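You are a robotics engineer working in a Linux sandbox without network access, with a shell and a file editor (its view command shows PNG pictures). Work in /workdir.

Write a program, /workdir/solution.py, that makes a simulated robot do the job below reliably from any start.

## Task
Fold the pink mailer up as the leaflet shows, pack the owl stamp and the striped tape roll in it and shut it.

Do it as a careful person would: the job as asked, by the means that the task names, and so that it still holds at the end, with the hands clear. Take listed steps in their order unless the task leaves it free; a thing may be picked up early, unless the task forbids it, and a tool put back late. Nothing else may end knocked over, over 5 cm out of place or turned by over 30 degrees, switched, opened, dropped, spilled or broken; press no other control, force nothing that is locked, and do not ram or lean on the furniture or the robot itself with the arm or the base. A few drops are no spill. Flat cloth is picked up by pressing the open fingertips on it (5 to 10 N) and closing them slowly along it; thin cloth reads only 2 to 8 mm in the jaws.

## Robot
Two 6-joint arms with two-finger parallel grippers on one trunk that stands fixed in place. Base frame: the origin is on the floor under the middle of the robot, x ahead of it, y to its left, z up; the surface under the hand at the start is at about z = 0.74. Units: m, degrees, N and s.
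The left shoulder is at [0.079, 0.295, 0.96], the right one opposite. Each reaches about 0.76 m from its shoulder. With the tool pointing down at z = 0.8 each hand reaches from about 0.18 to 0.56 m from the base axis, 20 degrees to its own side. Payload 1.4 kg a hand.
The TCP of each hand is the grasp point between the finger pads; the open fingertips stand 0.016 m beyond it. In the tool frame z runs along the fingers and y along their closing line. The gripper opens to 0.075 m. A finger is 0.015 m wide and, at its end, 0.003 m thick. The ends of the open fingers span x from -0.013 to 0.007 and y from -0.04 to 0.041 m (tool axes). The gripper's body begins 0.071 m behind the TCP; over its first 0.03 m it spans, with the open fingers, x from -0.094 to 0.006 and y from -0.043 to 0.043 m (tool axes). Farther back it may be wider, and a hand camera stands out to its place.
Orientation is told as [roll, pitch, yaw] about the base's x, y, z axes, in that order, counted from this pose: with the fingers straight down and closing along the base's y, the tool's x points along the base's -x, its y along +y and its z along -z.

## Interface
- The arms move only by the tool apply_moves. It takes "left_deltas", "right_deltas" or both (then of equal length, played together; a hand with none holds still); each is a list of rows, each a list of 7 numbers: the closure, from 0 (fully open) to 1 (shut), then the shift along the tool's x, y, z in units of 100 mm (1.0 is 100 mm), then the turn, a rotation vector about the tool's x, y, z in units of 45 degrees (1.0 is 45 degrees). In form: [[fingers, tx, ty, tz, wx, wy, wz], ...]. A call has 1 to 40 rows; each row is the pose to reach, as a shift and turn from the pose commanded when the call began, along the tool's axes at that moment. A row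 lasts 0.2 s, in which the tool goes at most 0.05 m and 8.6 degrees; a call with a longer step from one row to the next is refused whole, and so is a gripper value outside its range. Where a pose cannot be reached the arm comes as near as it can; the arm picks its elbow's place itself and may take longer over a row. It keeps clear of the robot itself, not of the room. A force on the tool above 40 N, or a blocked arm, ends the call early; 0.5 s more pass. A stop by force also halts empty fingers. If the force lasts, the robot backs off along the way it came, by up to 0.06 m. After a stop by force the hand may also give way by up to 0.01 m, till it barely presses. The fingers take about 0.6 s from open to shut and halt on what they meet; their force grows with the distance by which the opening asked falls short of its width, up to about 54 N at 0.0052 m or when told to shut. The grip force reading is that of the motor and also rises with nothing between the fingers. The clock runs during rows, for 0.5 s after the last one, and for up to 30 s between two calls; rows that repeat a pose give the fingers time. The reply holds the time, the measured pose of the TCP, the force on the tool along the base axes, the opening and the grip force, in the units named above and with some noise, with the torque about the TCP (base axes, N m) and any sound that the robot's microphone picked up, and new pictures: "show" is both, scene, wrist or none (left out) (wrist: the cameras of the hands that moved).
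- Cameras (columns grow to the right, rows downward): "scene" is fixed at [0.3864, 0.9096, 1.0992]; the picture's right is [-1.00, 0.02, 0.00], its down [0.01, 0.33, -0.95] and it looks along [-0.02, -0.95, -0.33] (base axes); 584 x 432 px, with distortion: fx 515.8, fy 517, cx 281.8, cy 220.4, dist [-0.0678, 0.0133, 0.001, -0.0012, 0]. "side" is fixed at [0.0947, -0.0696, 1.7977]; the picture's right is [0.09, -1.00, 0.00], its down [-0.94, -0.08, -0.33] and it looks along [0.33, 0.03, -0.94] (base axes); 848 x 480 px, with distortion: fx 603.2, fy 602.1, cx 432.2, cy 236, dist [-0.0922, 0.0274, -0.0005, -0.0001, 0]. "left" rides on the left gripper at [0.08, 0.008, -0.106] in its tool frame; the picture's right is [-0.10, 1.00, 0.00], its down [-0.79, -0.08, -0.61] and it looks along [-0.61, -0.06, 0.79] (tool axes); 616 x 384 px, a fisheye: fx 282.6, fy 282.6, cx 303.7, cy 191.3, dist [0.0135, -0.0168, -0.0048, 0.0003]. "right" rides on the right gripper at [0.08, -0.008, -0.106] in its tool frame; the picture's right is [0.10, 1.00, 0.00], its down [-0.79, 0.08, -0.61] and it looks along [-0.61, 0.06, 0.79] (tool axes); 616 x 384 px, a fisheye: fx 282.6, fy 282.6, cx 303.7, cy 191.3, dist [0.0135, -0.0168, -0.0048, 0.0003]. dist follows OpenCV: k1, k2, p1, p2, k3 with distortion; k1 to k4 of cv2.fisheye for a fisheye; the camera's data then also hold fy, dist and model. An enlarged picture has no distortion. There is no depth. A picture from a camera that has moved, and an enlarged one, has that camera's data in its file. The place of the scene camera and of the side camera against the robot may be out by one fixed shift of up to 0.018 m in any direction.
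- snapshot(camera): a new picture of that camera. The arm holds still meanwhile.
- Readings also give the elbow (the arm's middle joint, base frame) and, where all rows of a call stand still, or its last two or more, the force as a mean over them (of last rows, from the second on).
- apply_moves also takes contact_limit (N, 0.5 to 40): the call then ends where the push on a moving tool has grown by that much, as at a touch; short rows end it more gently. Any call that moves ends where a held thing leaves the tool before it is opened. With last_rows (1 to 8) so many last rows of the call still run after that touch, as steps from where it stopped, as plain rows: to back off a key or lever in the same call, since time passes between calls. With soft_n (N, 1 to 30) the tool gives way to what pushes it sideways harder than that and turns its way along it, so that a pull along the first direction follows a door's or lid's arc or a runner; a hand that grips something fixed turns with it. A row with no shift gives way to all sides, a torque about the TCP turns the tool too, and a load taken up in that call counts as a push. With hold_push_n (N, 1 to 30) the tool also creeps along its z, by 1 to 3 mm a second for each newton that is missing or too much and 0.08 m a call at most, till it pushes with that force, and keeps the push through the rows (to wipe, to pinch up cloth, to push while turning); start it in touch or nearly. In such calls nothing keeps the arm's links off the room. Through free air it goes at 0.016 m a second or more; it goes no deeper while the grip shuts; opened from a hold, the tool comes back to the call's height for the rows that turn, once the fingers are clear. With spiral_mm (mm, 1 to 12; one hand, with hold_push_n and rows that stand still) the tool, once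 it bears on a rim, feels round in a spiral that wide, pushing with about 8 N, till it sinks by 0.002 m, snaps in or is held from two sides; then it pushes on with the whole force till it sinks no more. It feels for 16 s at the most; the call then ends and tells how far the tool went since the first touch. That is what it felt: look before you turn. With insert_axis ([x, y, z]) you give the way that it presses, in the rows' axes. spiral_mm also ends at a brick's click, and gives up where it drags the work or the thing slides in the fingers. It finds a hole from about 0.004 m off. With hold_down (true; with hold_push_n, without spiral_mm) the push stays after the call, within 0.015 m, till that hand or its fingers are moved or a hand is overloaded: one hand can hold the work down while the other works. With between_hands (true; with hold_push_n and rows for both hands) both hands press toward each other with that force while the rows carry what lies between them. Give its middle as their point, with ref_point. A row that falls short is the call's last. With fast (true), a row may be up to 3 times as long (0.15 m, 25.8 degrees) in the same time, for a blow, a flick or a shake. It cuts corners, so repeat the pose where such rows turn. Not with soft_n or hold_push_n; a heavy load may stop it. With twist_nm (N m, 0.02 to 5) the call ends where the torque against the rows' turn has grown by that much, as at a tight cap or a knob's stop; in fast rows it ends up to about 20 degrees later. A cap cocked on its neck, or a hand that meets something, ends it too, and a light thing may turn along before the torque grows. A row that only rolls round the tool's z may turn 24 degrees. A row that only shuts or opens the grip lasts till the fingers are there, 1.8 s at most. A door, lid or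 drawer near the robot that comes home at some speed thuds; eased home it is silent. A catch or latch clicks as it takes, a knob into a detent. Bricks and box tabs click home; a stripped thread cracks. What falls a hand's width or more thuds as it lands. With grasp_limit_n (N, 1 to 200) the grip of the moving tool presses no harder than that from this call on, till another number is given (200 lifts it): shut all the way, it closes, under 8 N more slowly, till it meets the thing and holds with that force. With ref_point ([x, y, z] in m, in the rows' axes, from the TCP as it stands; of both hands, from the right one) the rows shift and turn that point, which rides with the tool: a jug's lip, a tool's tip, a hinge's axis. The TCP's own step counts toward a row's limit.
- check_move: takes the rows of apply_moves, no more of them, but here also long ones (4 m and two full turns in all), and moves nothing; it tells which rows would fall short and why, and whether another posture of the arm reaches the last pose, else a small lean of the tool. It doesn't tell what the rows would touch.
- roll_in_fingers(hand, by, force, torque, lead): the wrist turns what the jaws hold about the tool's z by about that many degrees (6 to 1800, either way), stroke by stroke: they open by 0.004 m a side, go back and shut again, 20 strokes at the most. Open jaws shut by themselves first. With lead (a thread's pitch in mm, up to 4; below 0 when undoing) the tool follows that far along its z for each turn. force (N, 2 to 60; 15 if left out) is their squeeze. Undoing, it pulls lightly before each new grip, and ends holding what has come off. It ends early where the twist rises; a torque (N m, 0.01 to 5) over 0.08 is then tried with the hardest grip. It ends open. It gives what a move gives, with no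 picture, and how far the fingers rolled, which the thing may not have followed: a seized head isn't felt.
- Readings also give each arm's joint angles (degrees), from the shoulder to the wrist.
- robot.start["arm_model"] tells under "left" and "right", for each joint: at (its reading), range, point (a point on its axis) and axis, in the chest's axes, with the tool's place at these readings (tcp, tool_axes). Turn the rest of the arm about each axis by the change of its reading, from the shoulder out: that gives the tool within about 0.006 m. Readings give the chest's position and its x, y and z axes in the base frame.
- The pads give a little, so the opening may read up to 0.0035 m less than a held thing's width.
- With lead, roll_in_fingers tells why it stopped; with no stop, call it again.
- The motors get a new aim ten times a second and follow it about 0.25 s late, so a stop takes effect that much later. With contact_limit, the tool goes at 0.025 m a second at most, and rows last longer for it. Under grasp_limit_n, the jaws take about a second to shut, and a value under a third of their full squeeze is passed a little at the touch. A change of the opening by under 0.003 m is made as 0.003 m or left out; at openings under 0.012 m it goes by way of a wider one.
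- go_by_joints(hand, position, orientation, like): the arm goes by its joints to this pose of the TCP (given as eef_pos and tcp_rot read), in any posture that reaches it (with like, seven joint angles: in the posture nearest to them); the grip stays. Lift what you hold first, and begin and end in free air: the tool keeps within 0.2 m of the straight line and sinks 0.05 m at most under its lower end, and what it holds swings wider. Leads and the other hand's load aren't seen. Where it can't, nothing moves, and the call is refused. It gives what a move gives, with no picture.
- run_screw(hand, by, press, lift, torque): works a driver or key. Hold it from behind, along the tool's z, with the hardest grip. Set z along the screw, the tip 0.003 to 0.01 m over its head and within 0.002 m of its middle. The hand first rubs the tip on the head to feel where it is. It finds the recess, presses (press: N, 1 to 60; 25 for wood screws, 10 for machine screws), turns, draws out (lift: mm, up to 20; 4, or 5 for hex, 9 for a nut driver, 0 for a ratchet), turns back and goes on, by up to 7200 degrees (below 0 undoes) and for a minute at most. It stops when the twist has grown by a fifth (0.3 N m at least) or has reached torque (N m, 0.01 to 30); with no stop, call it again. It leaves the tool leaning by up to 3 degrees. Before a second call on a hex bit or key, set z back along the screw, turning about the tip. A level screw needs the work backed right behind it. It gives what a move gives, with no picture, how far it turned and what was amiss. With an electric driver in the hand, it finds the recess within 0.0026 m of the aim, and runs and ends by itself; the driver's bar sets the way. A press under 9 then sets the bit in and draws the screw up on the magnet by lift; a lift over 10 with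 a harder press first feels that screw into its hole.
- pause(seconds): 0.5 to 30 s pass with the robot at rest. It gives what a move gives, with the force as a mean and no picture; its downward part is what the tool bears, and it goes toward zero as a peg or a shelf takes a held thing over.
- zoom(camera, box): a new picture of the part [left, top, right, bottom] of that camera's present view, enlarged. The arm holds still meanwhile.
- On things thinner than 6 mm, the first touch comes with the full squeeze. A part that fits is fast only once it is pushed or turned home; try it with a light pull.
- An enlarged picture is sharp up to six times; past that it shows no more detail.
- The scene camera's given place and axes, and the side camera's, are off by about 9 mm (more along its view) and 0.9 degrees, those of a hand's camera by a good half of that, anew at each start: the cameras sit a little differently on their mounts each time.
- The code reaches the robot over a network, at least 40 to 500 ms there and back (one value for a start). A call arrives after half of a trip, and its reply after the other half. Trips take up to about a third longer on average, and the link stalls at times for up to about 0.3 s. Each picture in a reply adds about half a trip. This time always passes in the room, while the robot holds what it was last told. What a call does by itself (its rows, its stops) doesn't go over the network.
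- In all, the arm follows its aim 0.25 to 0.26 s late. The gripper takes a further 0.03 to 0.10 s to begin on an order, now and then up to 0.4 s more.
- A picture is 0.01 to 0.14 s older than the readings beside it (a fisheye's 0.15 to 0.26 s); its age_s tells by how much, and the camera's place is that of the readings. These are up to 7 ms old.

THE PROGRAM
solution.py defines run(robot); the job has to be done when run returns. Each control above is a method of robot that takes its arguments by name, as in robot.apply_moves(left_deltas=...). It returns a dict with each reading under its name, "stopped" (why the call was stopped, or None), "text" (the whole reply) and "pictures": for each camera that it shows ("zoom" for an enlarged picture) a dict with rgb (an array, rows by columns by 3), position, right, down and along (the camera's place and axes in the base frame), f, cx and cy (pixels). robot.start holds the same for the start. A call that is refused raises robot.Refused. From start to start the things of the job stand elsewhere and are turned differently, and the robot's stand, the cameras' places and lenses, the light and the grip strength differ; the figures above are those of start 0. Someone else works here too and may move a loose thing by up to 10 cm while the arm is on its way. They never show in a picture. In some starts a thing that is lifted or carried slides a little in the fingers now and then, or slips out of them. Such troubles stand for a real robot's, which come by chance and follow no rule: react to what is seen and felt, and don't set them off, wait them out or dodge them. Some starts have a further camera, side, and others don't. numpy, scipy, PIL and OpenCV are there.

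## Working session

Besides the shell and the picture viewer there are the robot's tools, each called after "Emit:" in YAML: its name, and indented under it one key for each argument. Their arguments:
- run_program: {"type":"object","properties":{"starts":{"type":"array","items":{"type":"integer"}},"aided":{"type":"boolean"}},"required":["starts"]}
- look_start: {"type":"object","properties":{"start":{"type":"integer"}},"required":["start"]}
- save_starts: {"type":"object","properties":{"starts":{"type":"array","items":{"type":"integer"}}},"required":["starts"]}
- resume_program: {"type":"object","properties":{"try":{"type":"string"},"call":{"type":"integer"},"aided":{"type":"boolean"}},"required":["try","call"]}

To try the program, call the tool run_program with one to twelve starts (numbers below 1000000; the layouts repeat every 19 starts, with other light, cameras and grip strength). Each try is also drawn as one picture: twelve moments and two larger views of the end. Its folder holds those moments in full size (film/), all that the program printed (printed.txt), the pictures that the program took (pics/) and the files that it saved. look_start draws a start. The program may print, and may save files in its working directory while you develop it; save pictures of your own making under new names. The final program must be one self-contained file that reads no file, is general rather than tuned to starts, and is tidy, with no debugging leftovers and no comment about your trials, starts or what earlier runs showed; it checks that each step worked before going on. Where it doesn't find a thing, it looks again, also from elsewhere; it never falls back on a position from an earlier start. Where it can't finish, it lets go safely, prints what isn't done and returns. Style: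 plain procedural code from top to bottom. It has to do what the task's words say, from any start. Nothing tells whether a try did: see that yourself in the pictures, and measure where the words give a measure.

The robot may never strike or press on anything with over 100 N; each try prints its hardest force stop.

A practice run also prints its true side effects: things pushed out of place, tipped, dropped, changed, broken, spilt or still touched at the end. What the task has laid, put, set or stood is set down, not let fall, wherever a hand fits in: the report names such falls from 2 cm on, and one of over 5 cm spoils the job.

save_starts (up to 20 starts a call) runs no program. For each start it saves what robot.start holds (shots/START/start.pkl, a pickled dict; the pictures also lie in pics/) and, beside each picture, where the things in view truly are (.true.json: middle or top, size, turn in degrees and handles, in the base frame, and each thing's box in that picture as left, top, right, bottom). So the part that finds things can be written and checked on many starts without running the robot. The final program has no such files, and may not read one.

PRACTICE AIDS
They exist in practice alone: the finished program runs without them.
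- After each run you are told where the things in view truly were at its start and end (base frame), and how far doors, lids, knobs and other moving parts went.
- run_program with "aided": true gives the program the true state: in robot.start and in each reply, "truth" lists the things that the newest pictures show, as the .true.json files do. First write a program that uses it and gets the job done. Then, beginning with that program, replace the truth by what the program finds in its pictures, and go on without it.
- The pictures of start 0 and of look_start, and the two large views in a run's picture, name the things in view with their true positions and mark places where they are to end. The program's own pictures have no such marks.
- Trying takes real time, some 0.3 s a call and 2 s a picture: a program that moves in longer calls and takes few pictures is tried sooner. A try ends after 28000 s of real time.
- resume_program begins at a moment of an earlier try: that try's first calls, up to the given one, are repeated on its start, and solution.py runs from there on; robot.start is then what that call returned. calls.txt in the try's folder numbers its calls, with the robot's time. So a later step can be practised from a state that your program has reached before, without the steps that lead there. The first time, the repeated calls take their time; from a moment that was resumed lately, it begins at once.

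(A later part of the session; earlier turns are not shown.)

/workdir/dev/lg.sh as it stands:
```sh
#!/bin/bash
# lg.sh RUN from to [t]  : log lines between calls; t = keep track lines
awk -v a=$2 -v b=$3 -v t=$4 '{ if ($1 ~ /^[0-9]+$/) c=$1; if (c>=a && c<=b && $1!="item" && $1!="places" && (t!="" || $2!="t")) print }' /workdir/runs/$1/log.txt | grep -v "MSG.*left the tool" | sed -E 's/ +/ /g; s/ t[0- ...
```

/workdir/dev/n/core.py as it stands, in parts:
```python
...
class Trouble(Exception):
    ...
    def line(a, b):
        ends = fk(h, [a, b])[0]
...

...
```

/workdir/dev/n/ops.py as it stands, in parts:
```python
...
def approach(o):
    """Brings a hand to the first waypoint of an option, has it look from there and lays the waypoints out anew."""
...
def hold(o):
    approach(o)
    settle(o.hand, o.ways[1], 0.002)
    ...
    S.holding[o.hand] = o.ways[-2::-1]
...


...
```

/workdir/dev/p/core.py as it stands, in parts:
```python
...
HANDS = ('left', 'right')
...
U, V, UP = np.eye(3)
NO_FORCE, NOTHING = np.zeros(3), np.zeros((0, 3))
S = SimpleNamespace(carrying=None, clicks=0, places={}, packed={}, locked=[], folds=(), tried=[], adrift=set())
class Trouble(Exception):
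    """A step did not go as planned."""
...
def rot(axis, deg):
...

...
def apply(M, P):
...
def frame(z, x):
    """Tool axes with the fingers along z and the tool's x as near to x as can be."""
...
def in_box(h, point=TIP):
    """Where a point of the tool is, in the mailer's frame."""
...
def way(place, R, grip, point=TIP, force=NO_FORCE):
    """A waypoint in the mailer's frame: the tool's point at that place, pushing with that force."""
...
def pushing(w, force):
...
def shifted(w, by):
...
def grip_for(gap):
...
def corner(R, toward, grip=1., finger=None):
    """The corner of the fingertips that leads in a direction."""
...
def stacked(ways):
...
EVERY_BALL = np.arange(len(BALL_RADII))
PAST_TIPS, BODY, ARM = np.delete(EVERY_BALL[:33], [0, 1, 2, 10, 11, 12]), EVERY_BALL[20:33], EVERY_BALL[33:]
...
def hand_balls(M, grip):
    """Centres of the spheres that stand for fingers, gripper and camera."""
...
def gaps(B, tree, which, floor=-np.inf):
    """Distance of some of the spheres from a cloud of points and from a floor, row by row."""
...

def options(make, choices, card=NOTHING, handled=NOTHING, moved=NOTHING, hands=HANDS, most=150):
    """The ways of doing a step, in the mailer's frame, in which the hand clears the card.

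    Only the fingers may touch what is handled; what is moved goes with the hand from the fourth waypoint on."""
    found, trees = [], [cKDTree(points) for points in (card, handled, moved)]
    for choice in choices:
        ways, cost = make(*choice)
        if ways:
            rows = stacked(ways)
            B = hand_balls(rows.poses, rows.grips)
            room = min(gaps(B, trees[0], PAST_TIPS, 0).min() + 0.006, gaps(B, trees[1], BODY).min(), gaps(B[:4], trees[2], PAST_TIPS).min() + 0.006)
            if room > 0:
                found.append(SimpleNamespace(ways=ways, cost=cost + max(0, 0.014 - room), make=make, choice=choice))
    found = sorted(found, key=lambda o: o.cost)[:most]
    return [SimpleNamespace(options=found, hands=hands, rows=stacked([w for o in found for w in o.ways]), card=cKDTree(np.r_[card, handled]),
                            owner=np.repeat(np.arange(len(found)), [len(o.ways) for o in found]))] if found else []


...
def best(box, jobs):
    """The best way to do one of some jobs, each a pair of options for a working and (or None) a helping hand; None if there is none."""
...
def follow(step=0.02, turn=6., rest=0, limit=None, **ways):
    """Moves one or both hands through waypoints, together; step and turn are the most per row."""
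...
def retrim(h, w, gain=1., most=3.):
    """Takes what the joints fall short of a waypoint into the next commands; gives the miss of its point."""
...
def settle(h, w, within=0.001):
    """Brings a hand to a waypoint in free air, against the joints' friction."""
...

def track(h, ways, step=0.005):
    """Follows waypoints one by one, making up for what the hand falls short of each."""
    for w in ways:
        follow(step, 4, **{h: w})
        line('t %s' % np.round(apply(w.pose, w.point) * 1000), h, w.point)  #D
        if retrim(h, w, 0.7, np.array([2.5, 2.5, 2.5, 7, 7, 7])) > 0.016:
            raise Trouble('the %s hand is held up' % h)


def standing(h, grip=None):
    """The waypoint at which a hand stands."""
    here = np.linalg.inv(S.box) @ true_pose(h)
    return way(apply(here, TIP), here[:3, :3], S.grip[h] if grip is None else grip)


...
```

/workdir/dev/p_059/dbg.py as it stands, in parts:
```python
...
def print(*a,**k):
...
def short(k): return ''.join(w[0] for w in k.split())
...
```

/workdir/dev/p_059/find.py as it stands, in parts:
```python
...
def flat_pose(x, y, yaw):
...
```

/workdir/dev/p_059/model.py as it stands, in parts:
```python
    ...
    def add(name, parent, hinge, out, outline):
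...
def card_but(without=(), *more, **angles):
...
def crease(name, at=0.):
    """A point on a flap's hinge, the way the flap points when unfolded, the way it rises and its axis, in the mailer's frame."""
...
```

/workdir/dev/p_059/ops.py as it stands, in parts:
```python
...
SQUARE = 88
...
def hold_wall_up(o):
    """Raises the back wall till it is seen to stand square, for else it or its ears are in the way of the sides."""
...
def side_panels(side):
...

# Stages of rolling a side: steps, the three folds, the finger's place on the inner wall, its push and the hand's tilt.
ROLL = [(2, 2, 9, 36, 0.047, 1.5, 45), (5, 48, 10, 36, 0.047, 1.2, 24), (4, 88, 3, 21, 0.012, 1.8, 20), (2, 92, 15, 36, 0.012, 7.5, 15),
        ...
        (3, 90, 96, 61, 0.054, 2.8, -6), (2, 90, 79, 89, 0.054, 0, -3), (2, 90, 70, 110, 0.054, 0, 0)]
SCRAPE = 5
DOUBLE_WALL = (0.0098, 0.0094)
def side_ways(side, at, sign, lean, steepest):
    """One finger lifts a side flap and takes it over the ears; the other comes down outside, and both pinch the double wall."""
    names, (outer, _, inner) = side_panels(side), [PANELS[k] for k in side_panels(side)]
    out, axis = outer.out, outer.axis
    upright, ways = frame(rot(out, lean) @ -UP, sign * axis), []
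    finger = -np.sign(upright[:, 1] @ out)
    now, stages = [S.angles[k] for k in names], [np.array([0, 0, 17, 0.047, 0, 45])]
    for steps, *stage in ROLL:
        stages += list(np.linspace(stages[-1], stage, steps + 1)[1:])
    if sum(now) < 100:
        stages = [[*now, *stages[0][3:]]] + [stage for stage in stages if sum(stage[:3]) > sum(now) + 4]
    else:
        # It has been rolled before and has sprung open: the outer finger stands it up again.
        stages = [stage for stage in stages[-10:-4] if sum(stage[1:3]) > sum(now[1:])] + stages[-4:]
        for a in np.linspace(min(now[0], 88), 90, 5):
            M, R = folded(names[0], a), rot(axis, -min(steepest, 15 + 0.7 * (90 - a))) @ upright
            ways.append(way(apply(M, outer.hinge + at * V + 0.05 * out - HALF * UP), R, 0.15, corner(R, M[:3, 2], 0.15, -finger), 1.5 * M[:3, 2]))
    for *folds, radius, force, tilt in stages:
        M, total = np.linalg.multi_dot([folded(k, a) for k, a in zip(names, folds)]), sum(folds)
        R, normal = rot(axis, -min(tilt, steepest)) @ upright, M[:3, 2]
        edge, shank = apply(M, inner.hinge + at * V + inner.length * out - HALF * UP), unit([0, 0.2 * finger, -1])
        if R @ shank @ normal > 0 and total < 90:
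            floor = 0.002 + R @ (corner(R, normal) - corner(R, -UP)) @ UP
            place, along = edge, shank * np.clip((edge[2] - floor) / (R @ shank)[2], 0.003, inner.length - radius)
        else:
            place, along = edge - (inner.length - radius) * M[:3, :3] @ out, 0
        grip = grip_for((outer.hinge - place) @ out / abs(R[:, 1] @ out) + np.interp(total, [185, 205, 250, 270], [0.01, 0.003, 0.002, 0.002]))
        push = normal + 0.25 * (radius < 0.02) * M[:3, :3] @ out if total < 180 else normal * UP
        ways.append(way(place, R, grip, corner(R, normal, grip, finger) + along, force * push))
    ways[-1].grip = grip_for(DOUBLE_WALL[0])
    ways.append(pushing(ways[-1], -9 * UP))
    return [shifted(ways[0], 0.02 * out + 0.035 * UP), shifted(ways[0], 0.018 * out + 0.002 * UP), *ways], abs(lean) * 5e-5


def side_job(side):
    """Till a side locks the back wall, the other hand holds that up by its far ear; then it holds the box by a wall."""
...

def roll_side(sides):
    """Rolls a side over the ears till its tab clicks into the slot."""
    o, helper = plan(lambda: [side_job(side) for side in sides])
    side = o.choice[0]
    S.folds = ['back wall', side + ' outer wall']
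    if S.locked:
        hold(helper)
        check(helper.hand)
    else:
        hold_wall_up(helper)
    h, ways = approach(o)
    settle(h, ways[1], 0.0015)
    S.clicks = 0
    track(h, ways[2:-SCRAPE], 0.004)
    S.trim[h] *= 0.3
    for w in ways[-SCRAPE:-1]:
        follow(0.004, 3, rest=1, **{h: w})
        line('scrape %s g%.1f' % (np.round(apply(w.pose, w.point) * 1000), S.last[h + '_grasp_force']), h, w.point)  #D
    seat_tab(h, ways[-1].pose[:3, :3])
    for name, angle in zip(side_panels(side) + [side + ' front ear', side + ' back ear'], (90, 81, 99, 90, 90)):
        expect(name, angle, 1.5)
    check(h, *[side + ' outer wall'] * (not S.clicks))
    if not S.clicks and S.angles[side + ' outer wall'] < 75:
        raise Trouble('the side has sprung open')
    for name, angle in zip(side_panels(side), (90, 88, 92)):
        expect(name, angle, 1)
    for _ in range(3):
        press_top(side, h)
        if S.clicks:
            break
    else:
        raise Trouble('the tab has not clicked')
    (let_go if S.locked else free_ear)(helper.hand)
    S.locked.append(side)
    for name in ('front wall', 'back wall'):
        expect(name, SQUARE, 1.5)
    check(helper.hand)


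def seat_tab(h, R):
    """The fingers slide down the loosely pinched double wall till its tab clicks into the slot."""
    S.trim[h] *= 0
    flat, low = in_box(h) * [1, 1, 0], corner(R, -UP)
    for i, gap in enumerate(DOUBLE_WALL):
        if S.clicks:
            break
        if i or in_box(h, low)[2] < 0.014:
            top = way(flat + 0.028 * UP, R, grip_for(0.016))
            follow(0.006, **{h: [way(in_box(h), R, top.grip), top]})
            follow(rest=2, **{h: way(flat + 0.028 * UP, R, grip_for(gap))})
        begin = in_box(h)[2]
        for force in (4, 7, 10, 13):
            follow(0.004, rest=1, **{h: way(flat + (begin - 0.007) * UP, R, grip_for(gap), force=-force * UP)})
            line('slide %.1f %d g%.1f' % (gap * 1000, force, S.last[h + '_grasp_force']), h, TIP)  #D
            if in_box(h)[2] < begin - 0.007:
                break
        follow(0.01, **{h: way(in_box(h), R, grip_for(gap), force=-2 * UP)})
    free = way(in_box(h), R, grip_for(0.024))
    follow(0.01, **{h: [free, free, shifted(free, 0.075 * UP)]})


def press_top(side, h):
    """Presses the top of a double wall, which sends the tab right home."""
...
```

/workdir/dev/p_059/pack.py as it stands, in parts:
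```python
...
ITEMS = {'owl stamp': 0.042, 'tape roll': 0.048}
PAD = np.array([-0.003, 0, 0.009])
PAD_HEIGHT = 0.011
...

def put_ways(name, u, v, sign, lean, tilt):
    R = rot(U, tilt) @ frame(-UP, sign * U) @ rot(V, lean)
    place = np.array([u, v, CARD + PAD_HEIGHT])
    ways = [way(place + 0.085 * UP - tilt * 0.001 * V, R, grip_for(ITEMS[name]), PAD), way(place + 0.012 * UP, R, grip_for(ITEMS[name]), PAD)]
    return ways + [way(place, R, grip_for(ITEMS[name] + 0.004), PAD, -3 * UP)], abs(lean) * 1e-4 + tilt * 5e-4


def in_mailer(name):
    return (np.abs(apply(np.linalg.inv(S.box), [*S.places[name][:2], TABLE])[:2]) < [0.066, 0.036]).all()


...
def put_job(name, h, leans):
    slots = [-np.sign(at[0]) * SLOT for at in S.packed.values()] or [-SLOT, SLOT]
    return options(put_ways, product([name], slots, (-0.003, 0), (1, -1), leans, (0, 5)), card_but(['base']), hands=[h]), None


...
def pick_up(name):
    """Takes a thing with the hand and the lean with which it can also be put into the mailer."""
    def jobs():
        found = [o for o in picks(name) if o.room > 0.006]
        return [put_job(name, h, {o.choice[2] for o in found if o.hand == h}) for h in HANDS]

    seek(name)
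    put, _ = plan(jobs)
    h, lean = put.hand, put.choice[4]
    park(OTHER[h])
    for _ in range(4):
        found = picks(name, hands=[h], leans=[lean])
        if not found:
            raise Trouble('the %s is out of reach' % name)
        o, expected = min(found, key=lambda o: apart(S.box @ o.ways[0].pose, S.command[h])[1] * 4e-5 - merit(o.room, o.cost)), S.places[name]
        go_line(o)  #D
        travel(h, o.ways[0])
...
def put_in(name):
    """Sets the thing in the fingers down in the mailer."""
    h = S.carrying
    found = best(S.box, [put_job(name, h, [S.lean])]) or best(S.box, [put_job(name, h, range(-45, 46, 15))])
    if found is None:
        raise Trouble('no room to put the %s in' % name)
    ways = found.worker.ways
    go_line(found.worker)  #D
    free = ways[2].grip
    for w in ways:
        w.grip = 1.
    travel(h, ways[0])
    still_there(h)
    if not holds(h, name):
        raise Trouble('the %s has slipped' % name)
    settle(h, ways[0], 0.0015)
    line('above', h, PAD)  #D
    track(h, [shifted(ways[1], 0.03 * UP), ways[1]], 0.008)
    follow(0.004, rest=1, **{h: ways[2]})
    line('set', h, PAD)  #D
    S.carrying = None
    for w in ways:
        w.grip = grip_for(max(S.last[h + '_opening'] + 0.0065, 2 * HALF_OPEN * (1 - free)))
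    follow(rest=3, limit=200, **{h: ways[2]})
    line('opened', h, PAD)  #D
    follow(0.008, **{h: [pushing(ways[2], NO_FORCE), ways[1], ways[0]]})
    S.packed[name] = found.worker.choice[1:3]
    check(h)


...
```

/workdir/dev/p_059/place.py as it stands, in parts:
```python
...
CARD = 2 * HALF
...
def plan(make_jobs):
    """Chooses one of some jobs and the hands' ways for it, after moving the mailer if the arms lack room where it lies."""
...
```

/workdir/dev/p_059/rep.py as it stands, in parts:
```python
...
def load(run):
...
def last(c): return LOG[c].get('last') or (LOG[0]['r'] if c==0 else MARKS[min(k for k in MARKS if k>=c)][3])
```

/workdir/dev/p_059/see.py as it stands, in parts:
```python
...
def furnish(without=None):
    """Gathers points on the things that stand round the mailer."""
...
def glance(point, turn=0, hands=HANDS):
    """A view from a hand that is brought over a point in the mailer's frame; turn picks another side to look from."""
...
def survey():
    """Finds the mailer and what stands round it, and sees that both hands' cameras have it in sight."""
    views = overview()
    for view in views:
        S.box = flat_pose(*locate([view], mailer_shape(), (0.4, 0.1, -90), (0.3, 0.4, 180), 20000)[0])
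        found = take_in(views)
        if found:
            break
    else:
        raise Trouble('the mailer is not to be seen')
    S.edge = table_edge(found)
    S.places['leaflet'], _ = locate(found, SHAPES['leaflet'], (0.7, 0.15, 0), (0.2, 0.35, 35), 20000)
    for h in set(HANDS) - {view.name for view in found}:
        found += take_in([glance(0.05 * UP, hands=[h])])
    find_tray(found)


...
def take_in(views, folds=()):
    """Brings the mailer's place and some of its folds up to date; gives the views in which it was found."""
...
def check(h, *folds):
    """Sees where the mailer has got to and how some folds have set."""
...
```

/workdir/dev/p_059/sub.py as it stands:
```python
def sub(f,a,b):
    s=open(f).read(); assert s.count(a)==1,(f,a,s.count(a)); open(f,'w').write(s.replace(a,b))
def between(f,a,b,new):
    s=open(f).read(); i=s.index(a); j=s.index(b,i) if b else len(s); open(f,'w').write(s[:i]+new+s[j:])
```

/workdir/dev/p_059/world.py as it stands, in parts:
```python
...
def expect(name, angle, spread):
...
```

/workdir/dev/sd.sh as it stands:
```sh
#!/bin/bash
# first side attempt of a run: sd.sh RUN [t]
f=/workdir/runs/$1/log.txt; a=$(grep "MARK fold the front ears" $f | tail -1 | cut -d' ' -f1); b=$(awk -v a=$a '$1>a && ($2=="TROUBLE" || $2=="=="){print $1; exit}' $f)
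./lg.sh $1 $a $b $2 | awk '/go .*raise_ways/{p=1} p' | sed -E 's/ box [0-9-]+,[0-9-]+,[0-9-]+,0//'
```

```bash
cd /workdir/dev; ./sd.sh 059_start61 t | cut -c1-130 | sed -n 14,60p
```

```text
384 t [-148 -14 93] l[-147.4 -11.9 94.3] F[0.5 -0.2 0.5] o0.0 g40 low=36.7 lwt=10.2 liw=37.1
385 t [-132 -14 101] l[-132.3 -12.2 101.4] F[0.3 -0.7 1.1] o0.0 g40 low=45.6
386 t [-120 -14 99] l[-120.5 -13 100.6] F[0.6 -0.4 -0.1] o0.0 g40 low=53.2 lwt=9.4 liw=36.4
387 t [-109 -14 95] l[-107.9 -14 96.2] F[0.9 -0.1 -0.4] o0.0 g40 low=62.9 lwt=8.5 liw=35.3
388 t [-97 -14 90] l[-95.8 -14.6 92.5] F[1.2 0.7 -2.3] o0.0 g40 low=73.5 lwt=7.4 liw=31.2
389 t [-87 -14 83] l[-84 -12.8 85.7] F[1.1 0.7 -2.5] o10.8 g0 lbe=88.8 low=85.6 lwt=5.5 liw=27.5
390 t [-81 -14 82] l[-76.8 -15.8 81.6] F[2.4 0.3 -3.2] o17.7 g0 lbe=90.3 low=90.4 lwt=9.3 liw=30.4
391 t [-75 -14 79] l[-71.3 -17 77.8] F[2.9 -0.1 -4.9] o23.4 g0 lbe=91.1 lwt=19.8 liw=40.6
392 t [-72 -14 76] l[-70.3 -16.7 75.2] F[1.4 0.2 -6.5] o26.4 g1 lwt=28.2 liw=42.2
393 t [-70 -14 72] l[-70.7 -16.4 70.9] F[-0.3 0.5 -7.9] o29.7 g0 lwt=41.4
394 t [-68 -14 68] l[-80.3 -16.8 63.3] F[-1 0.7 -8.3] o29.7 g1 lbe=90.3 low=79.7 lwt=75.4 liw=38.8
395 t [-68 -14 63] l[-74.7 -16.2 62.7] F[0.5 2.3 -10.9] o26.7 g0 lbe=103.5 low=85.5 liw=36.5
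396 t [-69 -14 58] l[-68.8 -14.6 61.3] F[0.8 3.6 -12.8] o23.7 g1 lbe=108.5 low=88.5 lwt=73.8 liw=39.3
397 t [-71 -14 54] l[-67.7 -13.7 59.4] F[0.8 5.4 -15.7] o19.8 g8 lbe=107.8 low=90.4 lwt=67.2 liw=55.2
398 t [-68 -14 59] l[-68.5 -12.6 51.8] F[-0.4 0.6 -5.1] o24.0 g1 lfe=89.3 lbe=89.1 low=87.3 lwt=85.3 liw=50.2
399 t [-66 -14 66] l[-66.9 -14.3 59.7] F[-1.2 -1.6 1.2] o32.7 g0 lbe=88.5 low=81.9 lwt=76.3 liw=40.7
400 t [-50 -14 68] l[-55.9 -14.9 64.3] F[-0.3 -0.6 1.1] o49.5 g0 lwt=69.3 liw=36.6
401 t [-35 -14 72] l[-35.4 -12.6 73] F[-0.2 -0.5 1.3] o65.1 g0 low=80.3 lwt=62.8 liw=33.3
402 t [-33 -14 56] l[-31 -13.1 57.9] F[-0.1 -0 -0.2] o62.1 g0 low=83.2 lwt=70.7 liw=37.1
403 t [-36 -14 40] l[-33.7 -13.5 43] F[-0.1 0.8 -2.7] o55.2 g0 bw=86.2 lbe=89.1 low=87.2 lwt=78.8 liw=41.1
404 t [-42 -14 30] l[-39.9 -12.7 31.8] F[-0.4 0.7 -2.3] o48.9 g0 low=88 lwt=86.6 liw=45.8
405 t [-50 -14 21] l[-47.9 -12.2 23.5] F[-0.5 1.2 -3] o40.2 g0 lfe=90 lbe=90 low=89.7 lwt=97.7 liw=46.7
406 t [-59 -14 15] l[-58.9 -10.2 17.7] F[-0.3 1.2 -3.5] o30.6 g1 low=90.4 lwt=98.7 liw=60.3
407 scrape [-64 -14 14] g7.1 l[-63.2 -9.3 18.7] F[0 1.8 -5.2] o24.9 g7 lfe=95.5 lbe=93.7 lwt=86.3 liw=77.1
409 scrape [-69 -14 13] g4.5 l[-67.2 -8.5 18.8] F[-0.4 1.4 -4.3] o19.8 g4 bw=85.5 lfe=92 lbe=91.2 lwt=77.3 liw=90.8
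411 scrape [-75 -14 13] g0.5 l[-73.3 -10.6 15.1] F[-0.2 0.5 -1.7] o15.3 g0 bw=84.4 lfe=89.5 lbe=89.4 low=89.5 lwt=71 liw=103.4 row
412 scrape [-81 -14 13] g2.7 l[-78.1 -6.9 16.5] F[0.1 -0.1 -1.3] o9.3 g3 lwt=74.3 liw=105.8
 MSG 415 ['heard: click']
415 slide 9.8 4 g1.4 l[-83.1 -11.9 16.2] F[-0.3 0.4 -4.6] o9.6 g1 lwt=82.9 liw=97.5
420 see l0.94/0.90 sc0.93/0.92 si0.97/0.98 e[8 -4 -1] fw:94/90.6 liw=96.6
 go left room 50/17 cost 1 [12 21 120 39 80 90] press_ways [-0.083 -0.025 0.064] [0 1 0] 0.75 1 -10 15
423 see l0.87/0.89 e[8 -4 -1] fw:94/90.6 lwt:88/82.7 liw:92/96.6 bw=86.3
426 hold l[-84.9 -25.8 64.7] F[0.7 -0.7 -15.3] o18.6 g0 lwt=85.7 liw=93.6
 MSG 429 ["right hand out of reach, approached as far as the arm can: row 9 (row 9: the arm would meet the robot's body; "]
 MSG 430 ["right hand out of reach, approached as far as the arm can: row 1 (row 1: the arm would meet the robot's body; "]
 MSG 431 ["right hand out of reach, approached as far as the arm can: row 1 (row 1: the arm would meet the robot's body; "]
Trying again to lock the sides: a pose is out of reach
431 TROUBLE
 MSG 434 ["right hand out of reach, approached as far as the arm can: row 1 (row 1: the arm would meet the robot's body; "]
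```

```bash
cd /workdir/dev/p; cat > /tmp/e2.py <<'EOF'
from sub import *
between('core.py','def track(','def standing','''def track(h, ways, step=0.005, sticks=np.inf):
    """Follows waypoints one by one, making up for what the hand falls short of each; only in height where it pushes so hard that it sticks."""
    for w in ways:
        follow(step, 4, **{h: w})
        line('t %s' % np.round(apply(w.pose, w.point) * 1000), h, w.point)  #D
        aside = (in_box(h, w.point) - apply(w.pose, w.point)) * [1, 1, 0] * (np.linalg.norm(w.force) > sticks)
        if retrim(h, shifted(w, aside), 0.7, np.array([2.5, 2.5, 2.5, 7, 7, 7])) > 0.016:
            raise Trouble('the %s hand is held up' % h)


''')
between('ops.py','# Stages of rolling a side','SCRAPE =','''# Stages of rolling a side: steps, the three folds, the finger's place on the inner wall, its push on that and inward,
# the hand's tilt and the other finger's distance from the outer wall.
ROLL = [(2, 2, 9, 36, 0.047, 1.5, 0, 45, 0.01),
        (5, 48, 10, 36, 0.047, 1.2, 0, 24, 0.01),
        (4, 88, 3, 21, 0.01, 1.8, 0, 22, 0.014),
        (2, 92, 15, 36, 0.015, 6.5, 1, 22, 0.012),
        (2, 91, 45, 38, 0.016, 7, 2, 22, 0.012),
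        (1, 91, 60, 38, 0.016, 7.5, 3, 22, 0.0035),
        (3, 91, 100, 38, 0.016, 8, 2.5, 15, 0.003),
        (2, 90, 70, 27, 0.018, 4, 1.5, 15, 0.006),
        (2, 88, 64, 25, 0.05, 1.5, 0, 15, 0.008),
        (2, 90, 88, 32, 0.052, 2.8, 0, 3, 0.003),
        (3, 90, 96, 61, 0.054, 2.8, 0, -6, 0.002),
        (2, 90, 79, 89, 0.054, 0, 0, -3, 0.002),
        (2, 90, 70, 110, 0.054, 0, 0, 0, 0.002)]
''')
sub('ops.py',"now, stages = [S.angles[k] for k in names], [np.array([0, 0, 17, 0.047, 0, 45])]","now, stages = [S.angles[k] for k in names], [np.array([0, 0, 0, 0.047, 0, 0, 45, 0.01])]")
sub('ops.py',"""    if sum(now) < 100:
        stages = [[*now, *stages[0][3:]]] + [stage for stage in stages if sum(stage[:3]) > sum(now) + 4]
""","""    if sum(now) < 140:
        stages = [[*np.maximum(stage[:3], np.add(now, [0, 0, 8 * (i > 0)])), *stage[3:]] for i, stage in enumerate(stages)]
""")
sub('ops.py',"for *folds, radius, force, tilt in stages:","for *folds, radius, force, inward, tilt, spare in stages:")
sub('ops.py',"abs(R[:, 1] @ out) + np.interp(total, [185, 205, 250, 270], [0.01, 0.003, 0.002, 0.002]))","abs(R[:, 1] @ out) + spare)")
sub('ops.py',"""        push = normal + 0.25 * (radius < 0.02) * M[:3, :3] @ out if total < 180 else normal * UP
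        ways.append(way(place, R, grip, corner(R, normal, grip, finger) + along, force * push))
""","""        push = force * (normal if total < 180 else normal * UP) - inward * out
        ways.append(way(place, R, grip, corner(R, normal, grip, finger) + along, push))
""")
between('ops.py','def roll_side(','def seat_tab','''def roll_side(sides):
    """Rolls a side over the ears till its tab clicks into the slot."""
    o, helper = plan(lambda: [side_job(side) for side in sides])
    side, first = o.choice[0], not S.locked
    S.folds, S.clicks = ['back wall', side + ' outer wall'], 0
    if first:
        hold_wall_up(helper)
    else:
        hold(helper)
        check(helper.hand)
    try:
        roll(o)
    finally:
        if S.clicks:
            S.locked.append(side)
            S.folds = []
            for name, angle in zip(side_panels(side) + ['front wall', 'back wall'], (90, 88, 92, SQUARE, SQUARE)):
                expect(name, angle, 1.5)
            if first:
                S.holding[helper.hand] = [standing(helper.hand)]
    (free_ear if first else let_go)(helper.hand)
    check(helper.hand)


def roll(o):
    side = o.choice[0]
    h, ways = approach(o)
    settle(h, ways[1], 0.0015)
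    track(h, ways[2:-SCRAPE], 0.004, 3.5)
    S.trim[h] *= 0.3
    for w in ways[-SCRAPE:-1]:
        follow(0.004, 3, rest=1, **{h: w})
        line('scrape %s g%.1f' % (np.round(apply(w.pose, w.point) * 1000), S.last[h + '_grasp_force']), h, w.point)  #D
    for name, angle in zip(side_panels(side) + [side + ' front ear', side + ' back ear'], (90, 81, 99, 90, 90)):
        expect(name, angle, 1.5)
    seat_tab(h, ways[-1].pose[:3, :3])
    check(h, *[side + ' outer wall'] * (not S.clicks))
    if not S.clicks and S.angles[side + ' outer wall'] < 75:
        raise Trouble('the side has sprung open')
    for name, angle in zip(side_panels(side), (90, 88, 92)):
        expect(name, angle, 1)
    for _ in range(3):
        press_top(side, h)
        if S.clicks:
            return
    raise Trouble('the tab has not clicked')


''')
EOF
PYTHONPATH=. python3 /tmp/e2.py; cd ..; grep -n "MARK\|TROUBLE\|Trying" ../runs/059_start58/log.txt | tail -12 | cut -c1-200; grep -n "MARK\|TROUBLE\|Trying" ../runs/059_start64/log.txt | tail -12 | cut -c1-170
```

```text
189:308 == MARK fold the front ears in cpu56 t583 box 434,116,-99,0 fw=86.9 bw=40.4 lfe=-11.2 lbe=90 liw=17.3 rfe=92.8 rbe=75 riw=15.9
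222:365 == MARK fold the front ears in cpu65 t677 box 394,84,-115,0 fw=87.1 bw=39.9 lfe=91.6 lbe=90 liw=17.3 rfe=92.8 rbe=75.1 riw=15.9
275:434 == MARK lock the sides cpu69 t790 box 387,86,-119,0 fw=86.9 bw=88.2 lfe=89.4 lbe=89.4 low=89.5 lwt=91.4 liw=87.9 rfe=88.5 rbe=77.2 riw=15.9
308:Trying again to lock the sides: the right hand is held up
309:480 TROUBLE t888 box 403,121,-73,0
328:Trying again to lock the sides: the right hand is held up
329:512 TROUBLE t952 box 407,121,-74,1
369:585 == MARK lock the sides cpu106 t1079 box 403,130,-75,0 fw=88.4 bw=89.2 lfe=89.4 lbe=89.4 low=89.5 lwt=90.7 liw=88.6 rfe=89.4 rbe=89.4 row=89.6 rwt=94.7 riw=84.7
394:630 == MARK pack the stamp and the tape cpu118 t1169 box 378,142,-115,0 fw=89.2 bw=89.4 lfe=89.4 lbe=89.4 low=89.6 lwt=90.6 liw=88.7 rfe=89.4 rbe=89.4 row=89.6 rwt=94.6 riw=84.8
409:Trying again to pack the stamp and the tape: the mailer is not to be seen
410:654 TROUBLE t1214 box 363,135,-115,2
414:661 MARK end t1229 box 301,-374,-156,32 fw=81 bw=80.9 l=-7.9 lfe=89.7 lbe=89.7 low=89.6 lwt=78 liw=101.2 rfe=89.4 rbe=89.4 row=89.6 rwt=77.9 riw=101.3
339:524 == MARK lock the sides cpu99 t1011 box 418,222,-87,0 fw=88.7 bw=89.3 lfe=89.4 lbe=89.4 low=89.6 lwt=90.7 liw=88.7 rfe=89.4 rbe=89.4 row=89.6 rwt=92.4 riw=87
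364:569 == MARK pack the stamp and the tape cpu109 t1101 box 358,161,-113,0 fw=89.2 bw=89.5 lfe=89.4 lbe=89.4 low=89.6 lwt=90.5 liw=88.9 rfe=89.4 rbe=89.4 row=89.6 rwt=92
383:600 == MARK pack the stamp and the tape cpu115 t1166 box 352,160,-111,0 fw=89.2 bw=89.5 l=-1.1 lfe=89.4 lbe=89.4 low=89.6 lwt=90.4 liw=89 rfe=89.4 rbe=89.4 row=89.6 r
414:652 == MARK fold the lid wings cpu122 t1247 box 386,132,-87,0 fw=89.5 bw=89.6 lfe=89.4 lbe=89.4 low=89.6 lwt=90.3 liw=89 rfe=89.4 rbe=89.4 row=89.6 rwt=91.9 riw=87.5 
438:688 == MARK fold the lid wings cpu124 t1302 box 389,130,-88,0 fw=89.6 bw=90.3 lfe=89.4 lbe=89.4 low=89.6 lwt=90.1 liw=89.2 llw=92.4 rfe=89.4 rbe=89.5 row=89.6 rwt=91.
444:Trying again to fold the tuck flap: the right hand is held up
445:698 TROUBLE t1327 box 388,130,-87,0
457:Trying again to shut the lid: the left hand is held up
458:717 TROUBLE t1359 box 344,114,-99,10
482:755 == MARK shut the lid cpu130 t1414 box 337,115,-98,0 fw=89.4 bw=91.1 l=76.5 tf=100.5 lfe=89.4 lbe=89.4 low=89.6 lwt=89.5 liw=89.6 llw=92.2 rfe=89.4 rbe=89.5 row=89
504:782 == MARK shut the lid cpu132 t1451 box 339,115,-98,0 fw=89.2 bw=91.2 l=91.4 tf=88.2 lfe=89.4 lbe=89.5 low=89.6 lwt=89.5 liw=89.9 llw=92.2 rfe=89.4 rbe=89.5 row=89.
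506:783 MARK end t1457 box 339,115,-98,0 fw=89.2 bw=91.2 l=91.4 tf=88.2 lfe=89.4 lbe=89.5 low=89.6 lwt=89.5 liw=89.9 llw=92.2 rfe=89.4 rbe=89.5 row=89.6 rwt=91 riw=88.4 r
```

```bash
cd /workdir/dev/p; export OMP_NUM_THREADS=1 OPENBLAS_NUM_THREADS=1; cat > /tmp/t1.py <<'EOF'
exec(open('/workdir/dev/p/rep.py').read()); load('059_start64')
vars(S).update(pickle.loads(MARKS[524][1])); furnish()
for k in ('front wall','back wall'): S.angles[k]=89.3
S.angles['lid']=0
print(S.arm['left'].range, S.arm['right'].range)
tree=cKDTree(card_but(['base']))
for name in ITEMS:
  for u in (-0.045,-0.028,0,0.028,0.045):
    out=[]
    for lean in range(-45,46,15):
        ways,_=put_ways(name,u,0,1,lean,0); rows=stacked(ways); B=hand_balls(rows.poses,rows.grips)
        out.append('%d:%.0f'%(lean,gaps(B,tree,PAST_TIPS,0).min()*1000))
    print(name,u,*out)
EOF
python3 /tmp/t1.py; cd ..; ./lg.sh 059_start64 524 600 t | cut -c1-150; ./lg.sh 059_start58 585 660 t | grep -A30 "put_ways" | tail -22| cut -c1-150
```

```text
[[-148 173]
 [-88 118]
 [2 175]
 [-88 88]
 [2 178]
 [-118 118]] [[-148 173]
 [-88 118]
 [2 175]
 [-88 88]
 [2 178]
 [-118 118]]
owl stamp -0.045 -45:-7 -30:-5 -15:-4 0:-5 15:2 30:-4 45:-8
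owl stamp -0.028 -45:1 -30:3 -15:8 0:-2 15:-7 30:-6 45:-8
owl stamp 0 -45:8 -30:8 -15:8 0:5 15:-6 30:-7 45:-8
owl stamp 0.028 -45:-1 -30:8 -15:8 0:8 15:4 30:-12 45:-21
owl stamp 0.045 -45:-7 -30:-2 -15:8 0:8 15:8 30:-0 45:-16
tape roll -0.045 -45:-7 -30:-5 -15:-3 0:-7 15:1 30:-4 45:-8
tape roll -0.028 -45:1 -30:3 -15:5 0:-2 15:-8 30:-6 45:-8
tape roll 0 -45:5 -30:5 -15:5 0:5 15:-5 30:-9 45:-9
tape roll 0.028 -45:-1 -30:5 -15:5 0:5 15:4 30:-12 45:-21
tape roll 0.045 -45:-6 -30:-2 -15:5 0:5 15:5 30:-0 45:-16
524 see l0.91/0.91 sc0.94/0.91 r0.91/0.91 e[-7 3 -0] liw:92/88.7 rwt:88/92.4 riw:92/87 box 418,222,-87,0 liw=88.7
524 == MARK lock the sides cpu99 box 418,222,-87,0 fw=88.7 bw=89.3 lfe=89.4 lbe=89.4 low=89.6 lwt=90.7 liw=88.7 rfe=89.4 rbe=89.4 row=89.6 rwt=92.4 ri
 tray [408 -105 -60] [0.66 0.77 0.81] None
 move [0.411 0.225 -87.392] -> [0.352 0.166 -112.955] room 25 cost 7/0 n217 from 2 cost 14
 go left room 68/68 cost 0 [15 23 122 35 90 -72] carry_ways front wall -0.04 1 0
535 see l0.93/0.93 e[-7 3 -0] liw:92/88.7 rwt:88/92.4 riw:92/87 box 418,222,-87,0 fw=89.3
541 carried l[0.5 -89.5 39.9] F[-0.8 -0.8 -0.6] o2.4 g53 box 362,161,-113,1
546 see l0.82/0.82 sc0.90/0.88 r0.65/0.65 e[-6 2 0] liw:92/88.7 rwt:88/92.3 riw:92/87.1 box 360,162,-113,0
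 go right room 23/23 cost 2 [28 30 120 15 88 -7] pick_ways owl stamp 180 -15
552 down r[261.9 118.5 15.4] F[-0.2 0.2 -1.3] o61.8 g0 box 360,162,-113,0
553 gripped r[262.6 118.7 14.1] F[-0.1 -0 -0.3] o41.6 g16 box 360,162,-113,0
 go right room 23/23 cost 7 [59 62 60 43 93 -9] put_ways owl stamp 0.028 0 1 -15 5
556 see r0.67/0.59 e[-6 2 0] rwt:88/92.3 riw:92/87.1 box 360,162,-113,0
558 above r[27.9 -6 98.3] F[-0.3 -0.1 0.8] o41.6 g15 box 360,162,-113,0
559 t [28 0 56] r[27.3 -2.9 62.8] F[-0.4 0.2 -1.2] o41.6 g16 box 360,162,-113,0
560 t [28 0 26] r[27.3 -0.3 27.4] F[-0.2 0.2 -0.9] o41.6 g16 box 360,162,-113,0
561 set r[30 -0.3 19.3] F[-1.2 0.6 -5.8] o41.6 g16 box 360,162,-113,0
562 opened r[30.7 -0.4 20.6] F[-1.6 0.7 -6.4] o48.4 g0 box 357,162,-114,0
566 see r0.78/0.57 sc0.88/0.89 l0.91/0.88 e[-6 2 0] fw:92/89.2 rwt:88/92.1 riw:92/87.3 box 357,162,-114,0
569 see l0.97/0.98 e[-8 3 -0] rwt:88/92.1 riw:92/87.3 box 358,161,-113,0
569 == MARK pack the stamp and the tape cpu109 box 358,161,-113,0 fw=89.2 bw=89.5 lfe=89.4 lbe=89.4 low=89.6 lwt=90.5 liw=88.9 rfe=89.4 rbe=89.4 row=8
 go right room 34/27 cost 3 [35 40 105 21 116 59] pick_ways tape roll 220 -30
 go right room 29/27 cost 3 [37 42 100 26 118 66] pick_ways tape roll 340 -30
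580 down r[193.3 172.4 13.8] F[-0.1 0.4 -1.2] o68.0 g0 box 358,161,-113,0
581 gripped r[194.3 172.7 12.5] F[-0.1 0.2 -0.5] o46.9 g15 box 358,161,-113,0
 go right room 27/27 cost 14 [59 61 65 23 91 -9] put_ways tape roll -0.028 0 1 -30 5
584 see r0.69/0.69 e[-8 2 -0] rwt:88/92.1 riw:92/87.3 box 358,161,-113,0
586 above r[-28.6 -4.6 99.6] F[-0.5 0.3 -0.7] o46.9 g16 box 358,161,-113,0
587 t [-28 0 56] r[-31.2 0.1 58.1] F[-0.6 0.2 -1] o46.9 g16 box 358,161,-113,0
588 t [-28 0 26] r[-26.5 0.6 25] F[-0.7 0.1 -0.9] o46.9 g16 box 358,161,-113,0
589 set r[-28.2 -0.7 17.6] F[-1.6 0.5 -5.2] o46.9 g16 box 357,160,-113,0
 MSG 590 ["right hand out of reach, approached as far as the arm can: row 1 (row 1: the arm can't take that pose from thi"]
591 opened r[-31.6 0.5 20.7] F[-1.4 0.5 -5.4] o53.9 g0 box 354,162,-112,0
595 see r0.66/0.63 sc0.91/0.89 l0.96/0.95 e[-6 2 -1] rwt:88/92 riw:92/87.4 box 352,160,-111,0
600 see l0.99/0.99 e[-6 1 -1] rwt:88/92 riw:92/87.4 box 352,160,-111,0 l=-1.1
600 == MARK pack the stamp and the tape cpu115 box 352,160,-111,0 fw=89.2 bw=89.5 l=-1.1 lfe=89.4 lbe=89.4 low=89.6 lwt=90.4 liw=89 rfe=89.4 rbe=89.4 
 tray [408 -111 -61] [0.09 0.35 0.8] None
 move [0.346 0.161 -111.591] -> [0.38 0.131 -87.982] room 33 cost 4/0 n3 from 2 cost 2
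 go left room 72/72 cost 0 [28 14 135 30 90 -84] carry_ways front wall -0.04 1 0
619 above r[28.9 -5.1 98.2] F[0.2 -0.3 1.6] o41.7 g17 box 379,142,-114,0
620 t [28 0 56] r[25.9 -0.3 64.2] F[-0.4 0 -1] o41.7 g16 box 379,142,-114,0
621 t [28 0 26] r[27.1 -0.9 29.8] F[-0.1 0.1 -1.2] o41.7 g17 box 379,142,-114,0
622 set r[32 -1.6 13.3] F[-0.7 0.5 -4.3] o41.7 g16 box 379,142,-115,0
623 opened r[31.7 -1.6 15] F[-0.9 0.5 -4.8] o48.6 g0 box 377,142,-115,0
627 see r0.78/0.82 sc0.90/0.90 l0.94/0.94 e[-15 7 1] fw:93/89.2 rwt:88/94.6 riw:92/84.8 box 377,142,-115,0
630 see l0.93/0.93 e[-18 8 1] rwt:88/94.6 riw:92/84.8 box 378,142,-115,0 l=-0.8
630 == MARK pack the stamp and the tape cpu118 box 378,142,-115,0 fw=89.2 bw=89.4 lfe=89.4 lbe=89.4 low=89.6 lwt=90.6 liw=88.7 rfe=89.4 rbe=89.4 row=8
 go right room 30/26 cost 3 [17 32 121 -1 102 22] pick_ways tape roll 280 -30
639 down r[269.7 225.7 11.7] F[0 0.5 -1] o67.7 g0 box 378,142,-115,0
640 gripped r[270.1 225.6 10.3] F[0 0 -0.1] o46.1 g16 box 378,142,-115,0
 go right room 26/26 cost 14 [57 59 69 22 90 -10] put_ways tape roll -0.028 0 1 -30 5
643 see r0.76/0.76 e[-15 7 1] rwt:88/94.6 riw:92/84.8 box 378,142,-115,0
645 above r[-28.8 -4.8 99.5] F[-0.2 0 -0.5] o46.1 g17 box 378,142,-115,0
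646 t [-28 0 56] r[-30.2 -0.6 57.7] F[-0.5 0.2 -0.9] o46.1 g16 box 378,142,-115,0
647 t [-28 0 26] r[-28.3 0.3 27.1] F[-0.7 0.2 -1.2] o46.1 g16 box 378,142,-115,0
648 set r[-23.8 -0.1 14.6] F[-2 0.6 -5.4] o46.1 g16 box 376,143,-115,0
 MSG 649 ["right hand out of reach, approached as far as the arm can: row 1 (row 1: the arm can't take that pose from thi"]
650 opened r[-26.3 1.3 17.5] F[-2.1 0.6 -5.8] o52.7 g0 box 376,143,-115,2
654 see r?0.03/0.00 sc?0.25/0.04 l?0.49/0.07 e[-0 14 1] rwt:88/94.1 riw:92/85.2 box 363,135,-115,2 fw=88.5 bw=88.9 rwt=94.1
Trying again to pack the stamp and the tape: the mailer is not to be seen
654 TROUBLE box 363,135,-115,2
```

```bash
cd /workdir/dev/p; export OMP_NUM_THREADS=1 OPENBLAS_NUM_THREADS=1; cat > /tmp/e3.py <<'EOF'
from sub import *
sub('core.py',"hands=HANDS, most=150):","hands=HANDS, most=150, least=0):")
sub('core.py',"            if room > 0:\n                found.append(SimpleNamespace(ways=ways","            if room > least:\n                found.append(SimpleNamespace(ways=ways")
between('pack.py','def put_ways','def in_mailer','''def put_ways(name, at, sign, lean):
    R, place = frame(-UP, sign * U) @ rot(V, lean), at * U + (CARD + PAD_HEIGHT) * UP
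    ways = [way(place + z * UP, R, grip_for(ITEMS[name] + 0.004), PAD) for z in (0.085, 0.012, 0)]
    return ways[:2] + [pushing(ways[2], -3 * UP)], abs(lean) * 1e-4


''')
sub('pack.py',"options(put_ways, product([name], slots, (-0.003, 0), (1, -1), leans, (0, 5)), card_but(['base']), hands=[h]), None","options(put_ways, product([name], slots, (1, -1), leans), card_but(['base']), hands=[h], least=0.009), None")
sub('pack.py',"put.hand, put.choice[4]","put.hand, put.choice[3]")
sub('pack.py',"S.last[h + '_opening'] + 0.0065","S.last[h + '_opening'] + 0.005")
sub('pack.py',"S.packed[name] = found.worker.choice[1:3]","S.packed[name] = found.worker.choice[1], 0")
sub('see.py',"        found += take_in([glance(0.05 * UP, hands=[h])])\n","        with suppress(Trouble):\n            found += take_in([glance(0.05 * UP, hands=[h])])\n")
EOF
PYTHONPATH=. python3 /tmp/e3.py
cat > /tmp/t2.py <<'EOF'
exec(open('/workdir/dev/p/rep.py').read()); load('059_start64')
vars(S).update(pickle.loads(MARKS[688][1])); furnish()
print({short(k):round(a) for k,a in S.angles.items()})
def bw(at,sign,lean,depth,turn):
    hinge,out,up,axis=crease('tuck flap',at)
    a0=S.angles['tuck flap']
    along, normal = rot(axis, a0) @ out, rot(axis, a0) @ up
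    R=frame(rot(normal,lean)@-along, sign*axis if abs(lean)<45 else sign*np.cross(normal,rot(normal,lean)@along))
    place=hinge+depth*along
    ways=[way(place-z*R[:,2],R,0.55) for z in (0.05,0.034,0)]+[way(place,R,1.)]
    fold=apply(np.linalg.inv(ways[3].pose),hinge)
    for a in np.linspace(a0,turn,9)[1:]:
        ways.append(way(hinge,rot(axis,a-a0)@R,1.,fold,-4*out-1.2*up))
    return ways,0
tree=cKDTree(card_but(['tuck flap']))
for turn in (100,112):
  for lean in (0,15,30,45,60,75,90):
    for at in (0,0.03,0.05):
      for sg in (1,-1):
        rs=[]
        for sign in (1,-1):
          for depth in (0.034,0.042):
            ways,_=bw(at*sg,sign,lean,depth,turn); rows=stacked(ways); B=hand_balls(rows.poses,rows.grips)
            rs.append('%4.0f'%(gaps(B,tree,EVERY_BALL[:33],0).min()*1000))
        if at or sg>0: print('turn',turn,'lean',lean,'at',at*sg,*rs,'z',ways[0].pose[:3,2].round(1),end=' | ') if (at==0 or np.sign(ways[0].pose[0,2])==-sg) else 0
    print()
EOF
python3 /tmp/t2.py
```

```text
{'fw': 87, 'bw': 90, 'l': 0, 'tf': 1, 'lfe': 90, 'lbe': 90, 'low': 90, 'lwt': 89, 'liw': 91, 'llw': 97, 'rfe': 90, 'rbe': 90, 'row': 90, 'rwt': 87, 'riw': 92, 'rlw': 92}
turn 100 lean 0 at 0   26   32   28   34 z [0 0 -1] | 
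turn 100 lean 15 at 0    9   15   33   38 z [0.3 0 -1] | turn 100 lean 15 at -0.03    6   10   27   29 z [0.3 0 -1] | turn 100 lean 15 at -0.05   10   10   11   13 z [0.3 0 -1] | 
turn 100 lean 30 at 0    1    0   33   36 z [0.5 0 -0.9] | turn 100 lean 30 at -0.03    6    5   17   23 z [0.5 0 -0.9] | turn 100 lean 30 at -0.05   10   10    8    9 z [0.5 0 -0.9] | 
turn 100 lean 45 at 0   28   33    2    1 z [0.7 0 -0.7] | turn 100 lean 45 at -0.03    6   13    5    6 z [0.7 0 -0.7] | turn 100 lean 45 at -0.05    8    7    8    9 z [0.7 0 -0.7] | 
turn 100 lean 60 at 0    9   16   -0   -2 z [0.9 0 -0.5] | turn 100 lean 60 at -0.03   -0    4   -0    3 z [0.9 0 -0.5] | turn 100 lean 60 at -0.05    9    8    5    7 z [0.9 0 -0.5] | 
turn 100 lean 75 at 0   -6   -1   -6   -7 z [1 0 -0.3] | turn 100 lean 75 at -0.03    1    2    2    2 z [1 0 -0.3] | turn 100 lean 75 at -0.05   10    9    6    6 z [1 0 -0.3] | 
turn 100 lean 90 at 0   -3   -5   -8   -7 z [1 0 -0] | turn 100 lean 90 at -0.03    2    3   -5   -5 z [1 0 -0] | turn 100 lean 90 at -0.05    5   10    3    7 z [1 0 -0] | 
turn 112 lean 0 at 0    8    9    8    9 z [0 0 -1] | 
turn 112 lean 15 at 0    3    8    8    9 z [0.3 0 -1] | turn 112 lean 15 at -0.03   -2    3    8    8 z [0.3 0 -1] | turn 112 lean 15 at -0.05    2   -1    5    7 z [0.3 0 -1] | 
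turn 112 lean 30 at 0   -5   -5    9    8 z [0.5 0 -0.9] | turn 112 lean 30 at -0.03   -3   -3    9    9 z [0.5 0 -0.9] | turn 112 lean 30 at -0.05    4    2    1    0 z [0.5 0 -0.9] | 
turn 112 lean 45 at 0    8    9   -4   -6 z [0.7 0 -0.7] | turn 112 lean 45 at -0.03    1    7   -1   -1 z [0.7 0 -0.7] | turn 112 lean 45 at -0.05   -3   -4    0   -0 z [0.7 0 -0.7] | 
turn 112 lean 60 at 0    4    9   -5   -2 z [0.9 0 -0.5] | turn 112 lean 60 at -0.03   -5   -3   -5   -4 z [0.9 0 -0.5] | turn 112 lean 60 at -0.05    0   -1   -2   -3 z [0.9 0 -0.5] | 
turn 112 lean 75 at 0   -6   -8   -7   -8 z [1 0 -0.3] | turn 112 lean 75 at -0.03   -4   -2   -4   -2 z [1 0 -0.3] | turn 112 lean 75 at -0.05    3    1    1   -1 z [1 0 -0.3] | 
turn 112 lean 90 at 0   -9   -8   -8  -10 z [1 0 -0] | turn 112 lean 90 at -0.03   -2   -2   -5   -5 z [1 0 -0] | turn 112 lean 90 at -0.05   -0   -0    2    1 z [1 0 -0] | 
```

```bash
cd /workdir/dev/p; export OMP_NUM_THREADS=1 OPENBLAS_NUM_THREADS=1; cat > /tmp/t3.py <<'EOF'
exec(open('/workdir/dev/p/rep.py').read()); load('059_start64')
vars(S).update(pickle.loads(MARKS[688][1])); furnish()
S.things=cKDTree(NOTHING); S.edge=0.2
def bw(at,sign,lean,depth,turn):
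    hinge,out,up,axis=crease('tuck flap',at)
    a0=S.angles['tuck flap']
    along, normal = rot(axis, a0) @ out, rot(axis, a0) @ up
    R=frame(rot(normal,lean)@-along, sign*rot(normal,lean)@axis)
    place=hinge+depth*along
    ways=[way(place-z*R[:,2],R,0.55) for z in (0.05,0.034,0)]+[way(place,R,1.)]
    fold=apply(np.linalg.inv(ways[3].pose),hinge)
    for a in np.linspace(a0,turn,9)[1:]:
        ways.append(way(hinge,rot(axis,a-a0)@R,1.,fold,-4*out-1.2*up))
    return ways,0
for turn in (95,110):
  g=options(bw,product((-.055,-.03,0,.03,.055),(1,-1),range(-90,91,15),(0.038,),[turn]),card_but(['tuck flap']),most=400,least=0.005)
  print('turn',turn,len(g[0].options))
  for x,y in ((.3,.15),(.36,.15),(.42,.15),(.48,.15),(.36,.05),(.42,0.25)):
    out=[]
    for yaw in range(-165,-10,25):
        f=best(flat_pose(x,y,yaw),[(g,None)])
        out.append('%d:'%yaw+('%s%.0f/%.0f(%.0f,%d,%d)'%(f.worker.hand[0],f.room*1000,f.cost*1000,f.worker.choice[0]*1000,f.worker.choice[1],f.worker.choice[2]) if f else '-'))
    print(x,y,*out)
EOF
python3 /tmp/t3.py
```

```text
turn 95 103
0.3 0.15 -165:- -140:- -115:- -90:- -65:r2/0(55,-1,-75) -40:- -15:-
0.36 0.15 -165:- -140:- -115:- -90:r5/3(-30,1,-75) -65:r13/0(55,-1,-60) -40:- -15:-
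0.42 0.15 -165:r17/3(-30,1,-75) -140:r28/0(-55,1,-60) -115:r23/0(-55,1,-60) -90:r22/0(-55,1,-60) -65:- -40:- -15:-
0.48 0.15 -165:r33/3(-30,1,-75) -140:r38/0(-55,1,-60) -115:r42/0(-55,1,-60) -90:r20/0(55,1,-90) -65:- -40:- -15:l3/0(55,-1,45)
0.36 0.05 -165:- -140:- -115:- -90:- -65:- -40:- -15:-
0.42 0.25 -165:- -140:r17/3(-30,1,-75) -115:r21/0(55,1,-90) -90:r34/0(55,1,-90) -65:- -40:- -15:-
turn 110 77
0.3 0.15 -165:- -140:- -115:- -90:- -65:- -40:- -15:-
0.36 0.15 -165:- -140:- -115:- -90:- -65:r7/0(55,-1,-75) -40:- -15:-
0.42 0.15 -165:- -140:- -115:r9/3(-55,1,-60) -90:r7/0(55,1,-90) -65:- -40:- -15:-
0.48 0.15 -165:- -140:r4/0(55,1,-90) -115:r12/0(-30,1,-60) -90:r13/0(55,1,-90) -65:- -40:- -15:-
0.36 0.05 -165:- -140:- -115:- -90:- -65:- -40:- -15:-
0.42 0.25 -165:- -140:- -115:r13/0(55,1,-90) -90:r13/0(55,1,-90) -65:- -40:- -15:-
```

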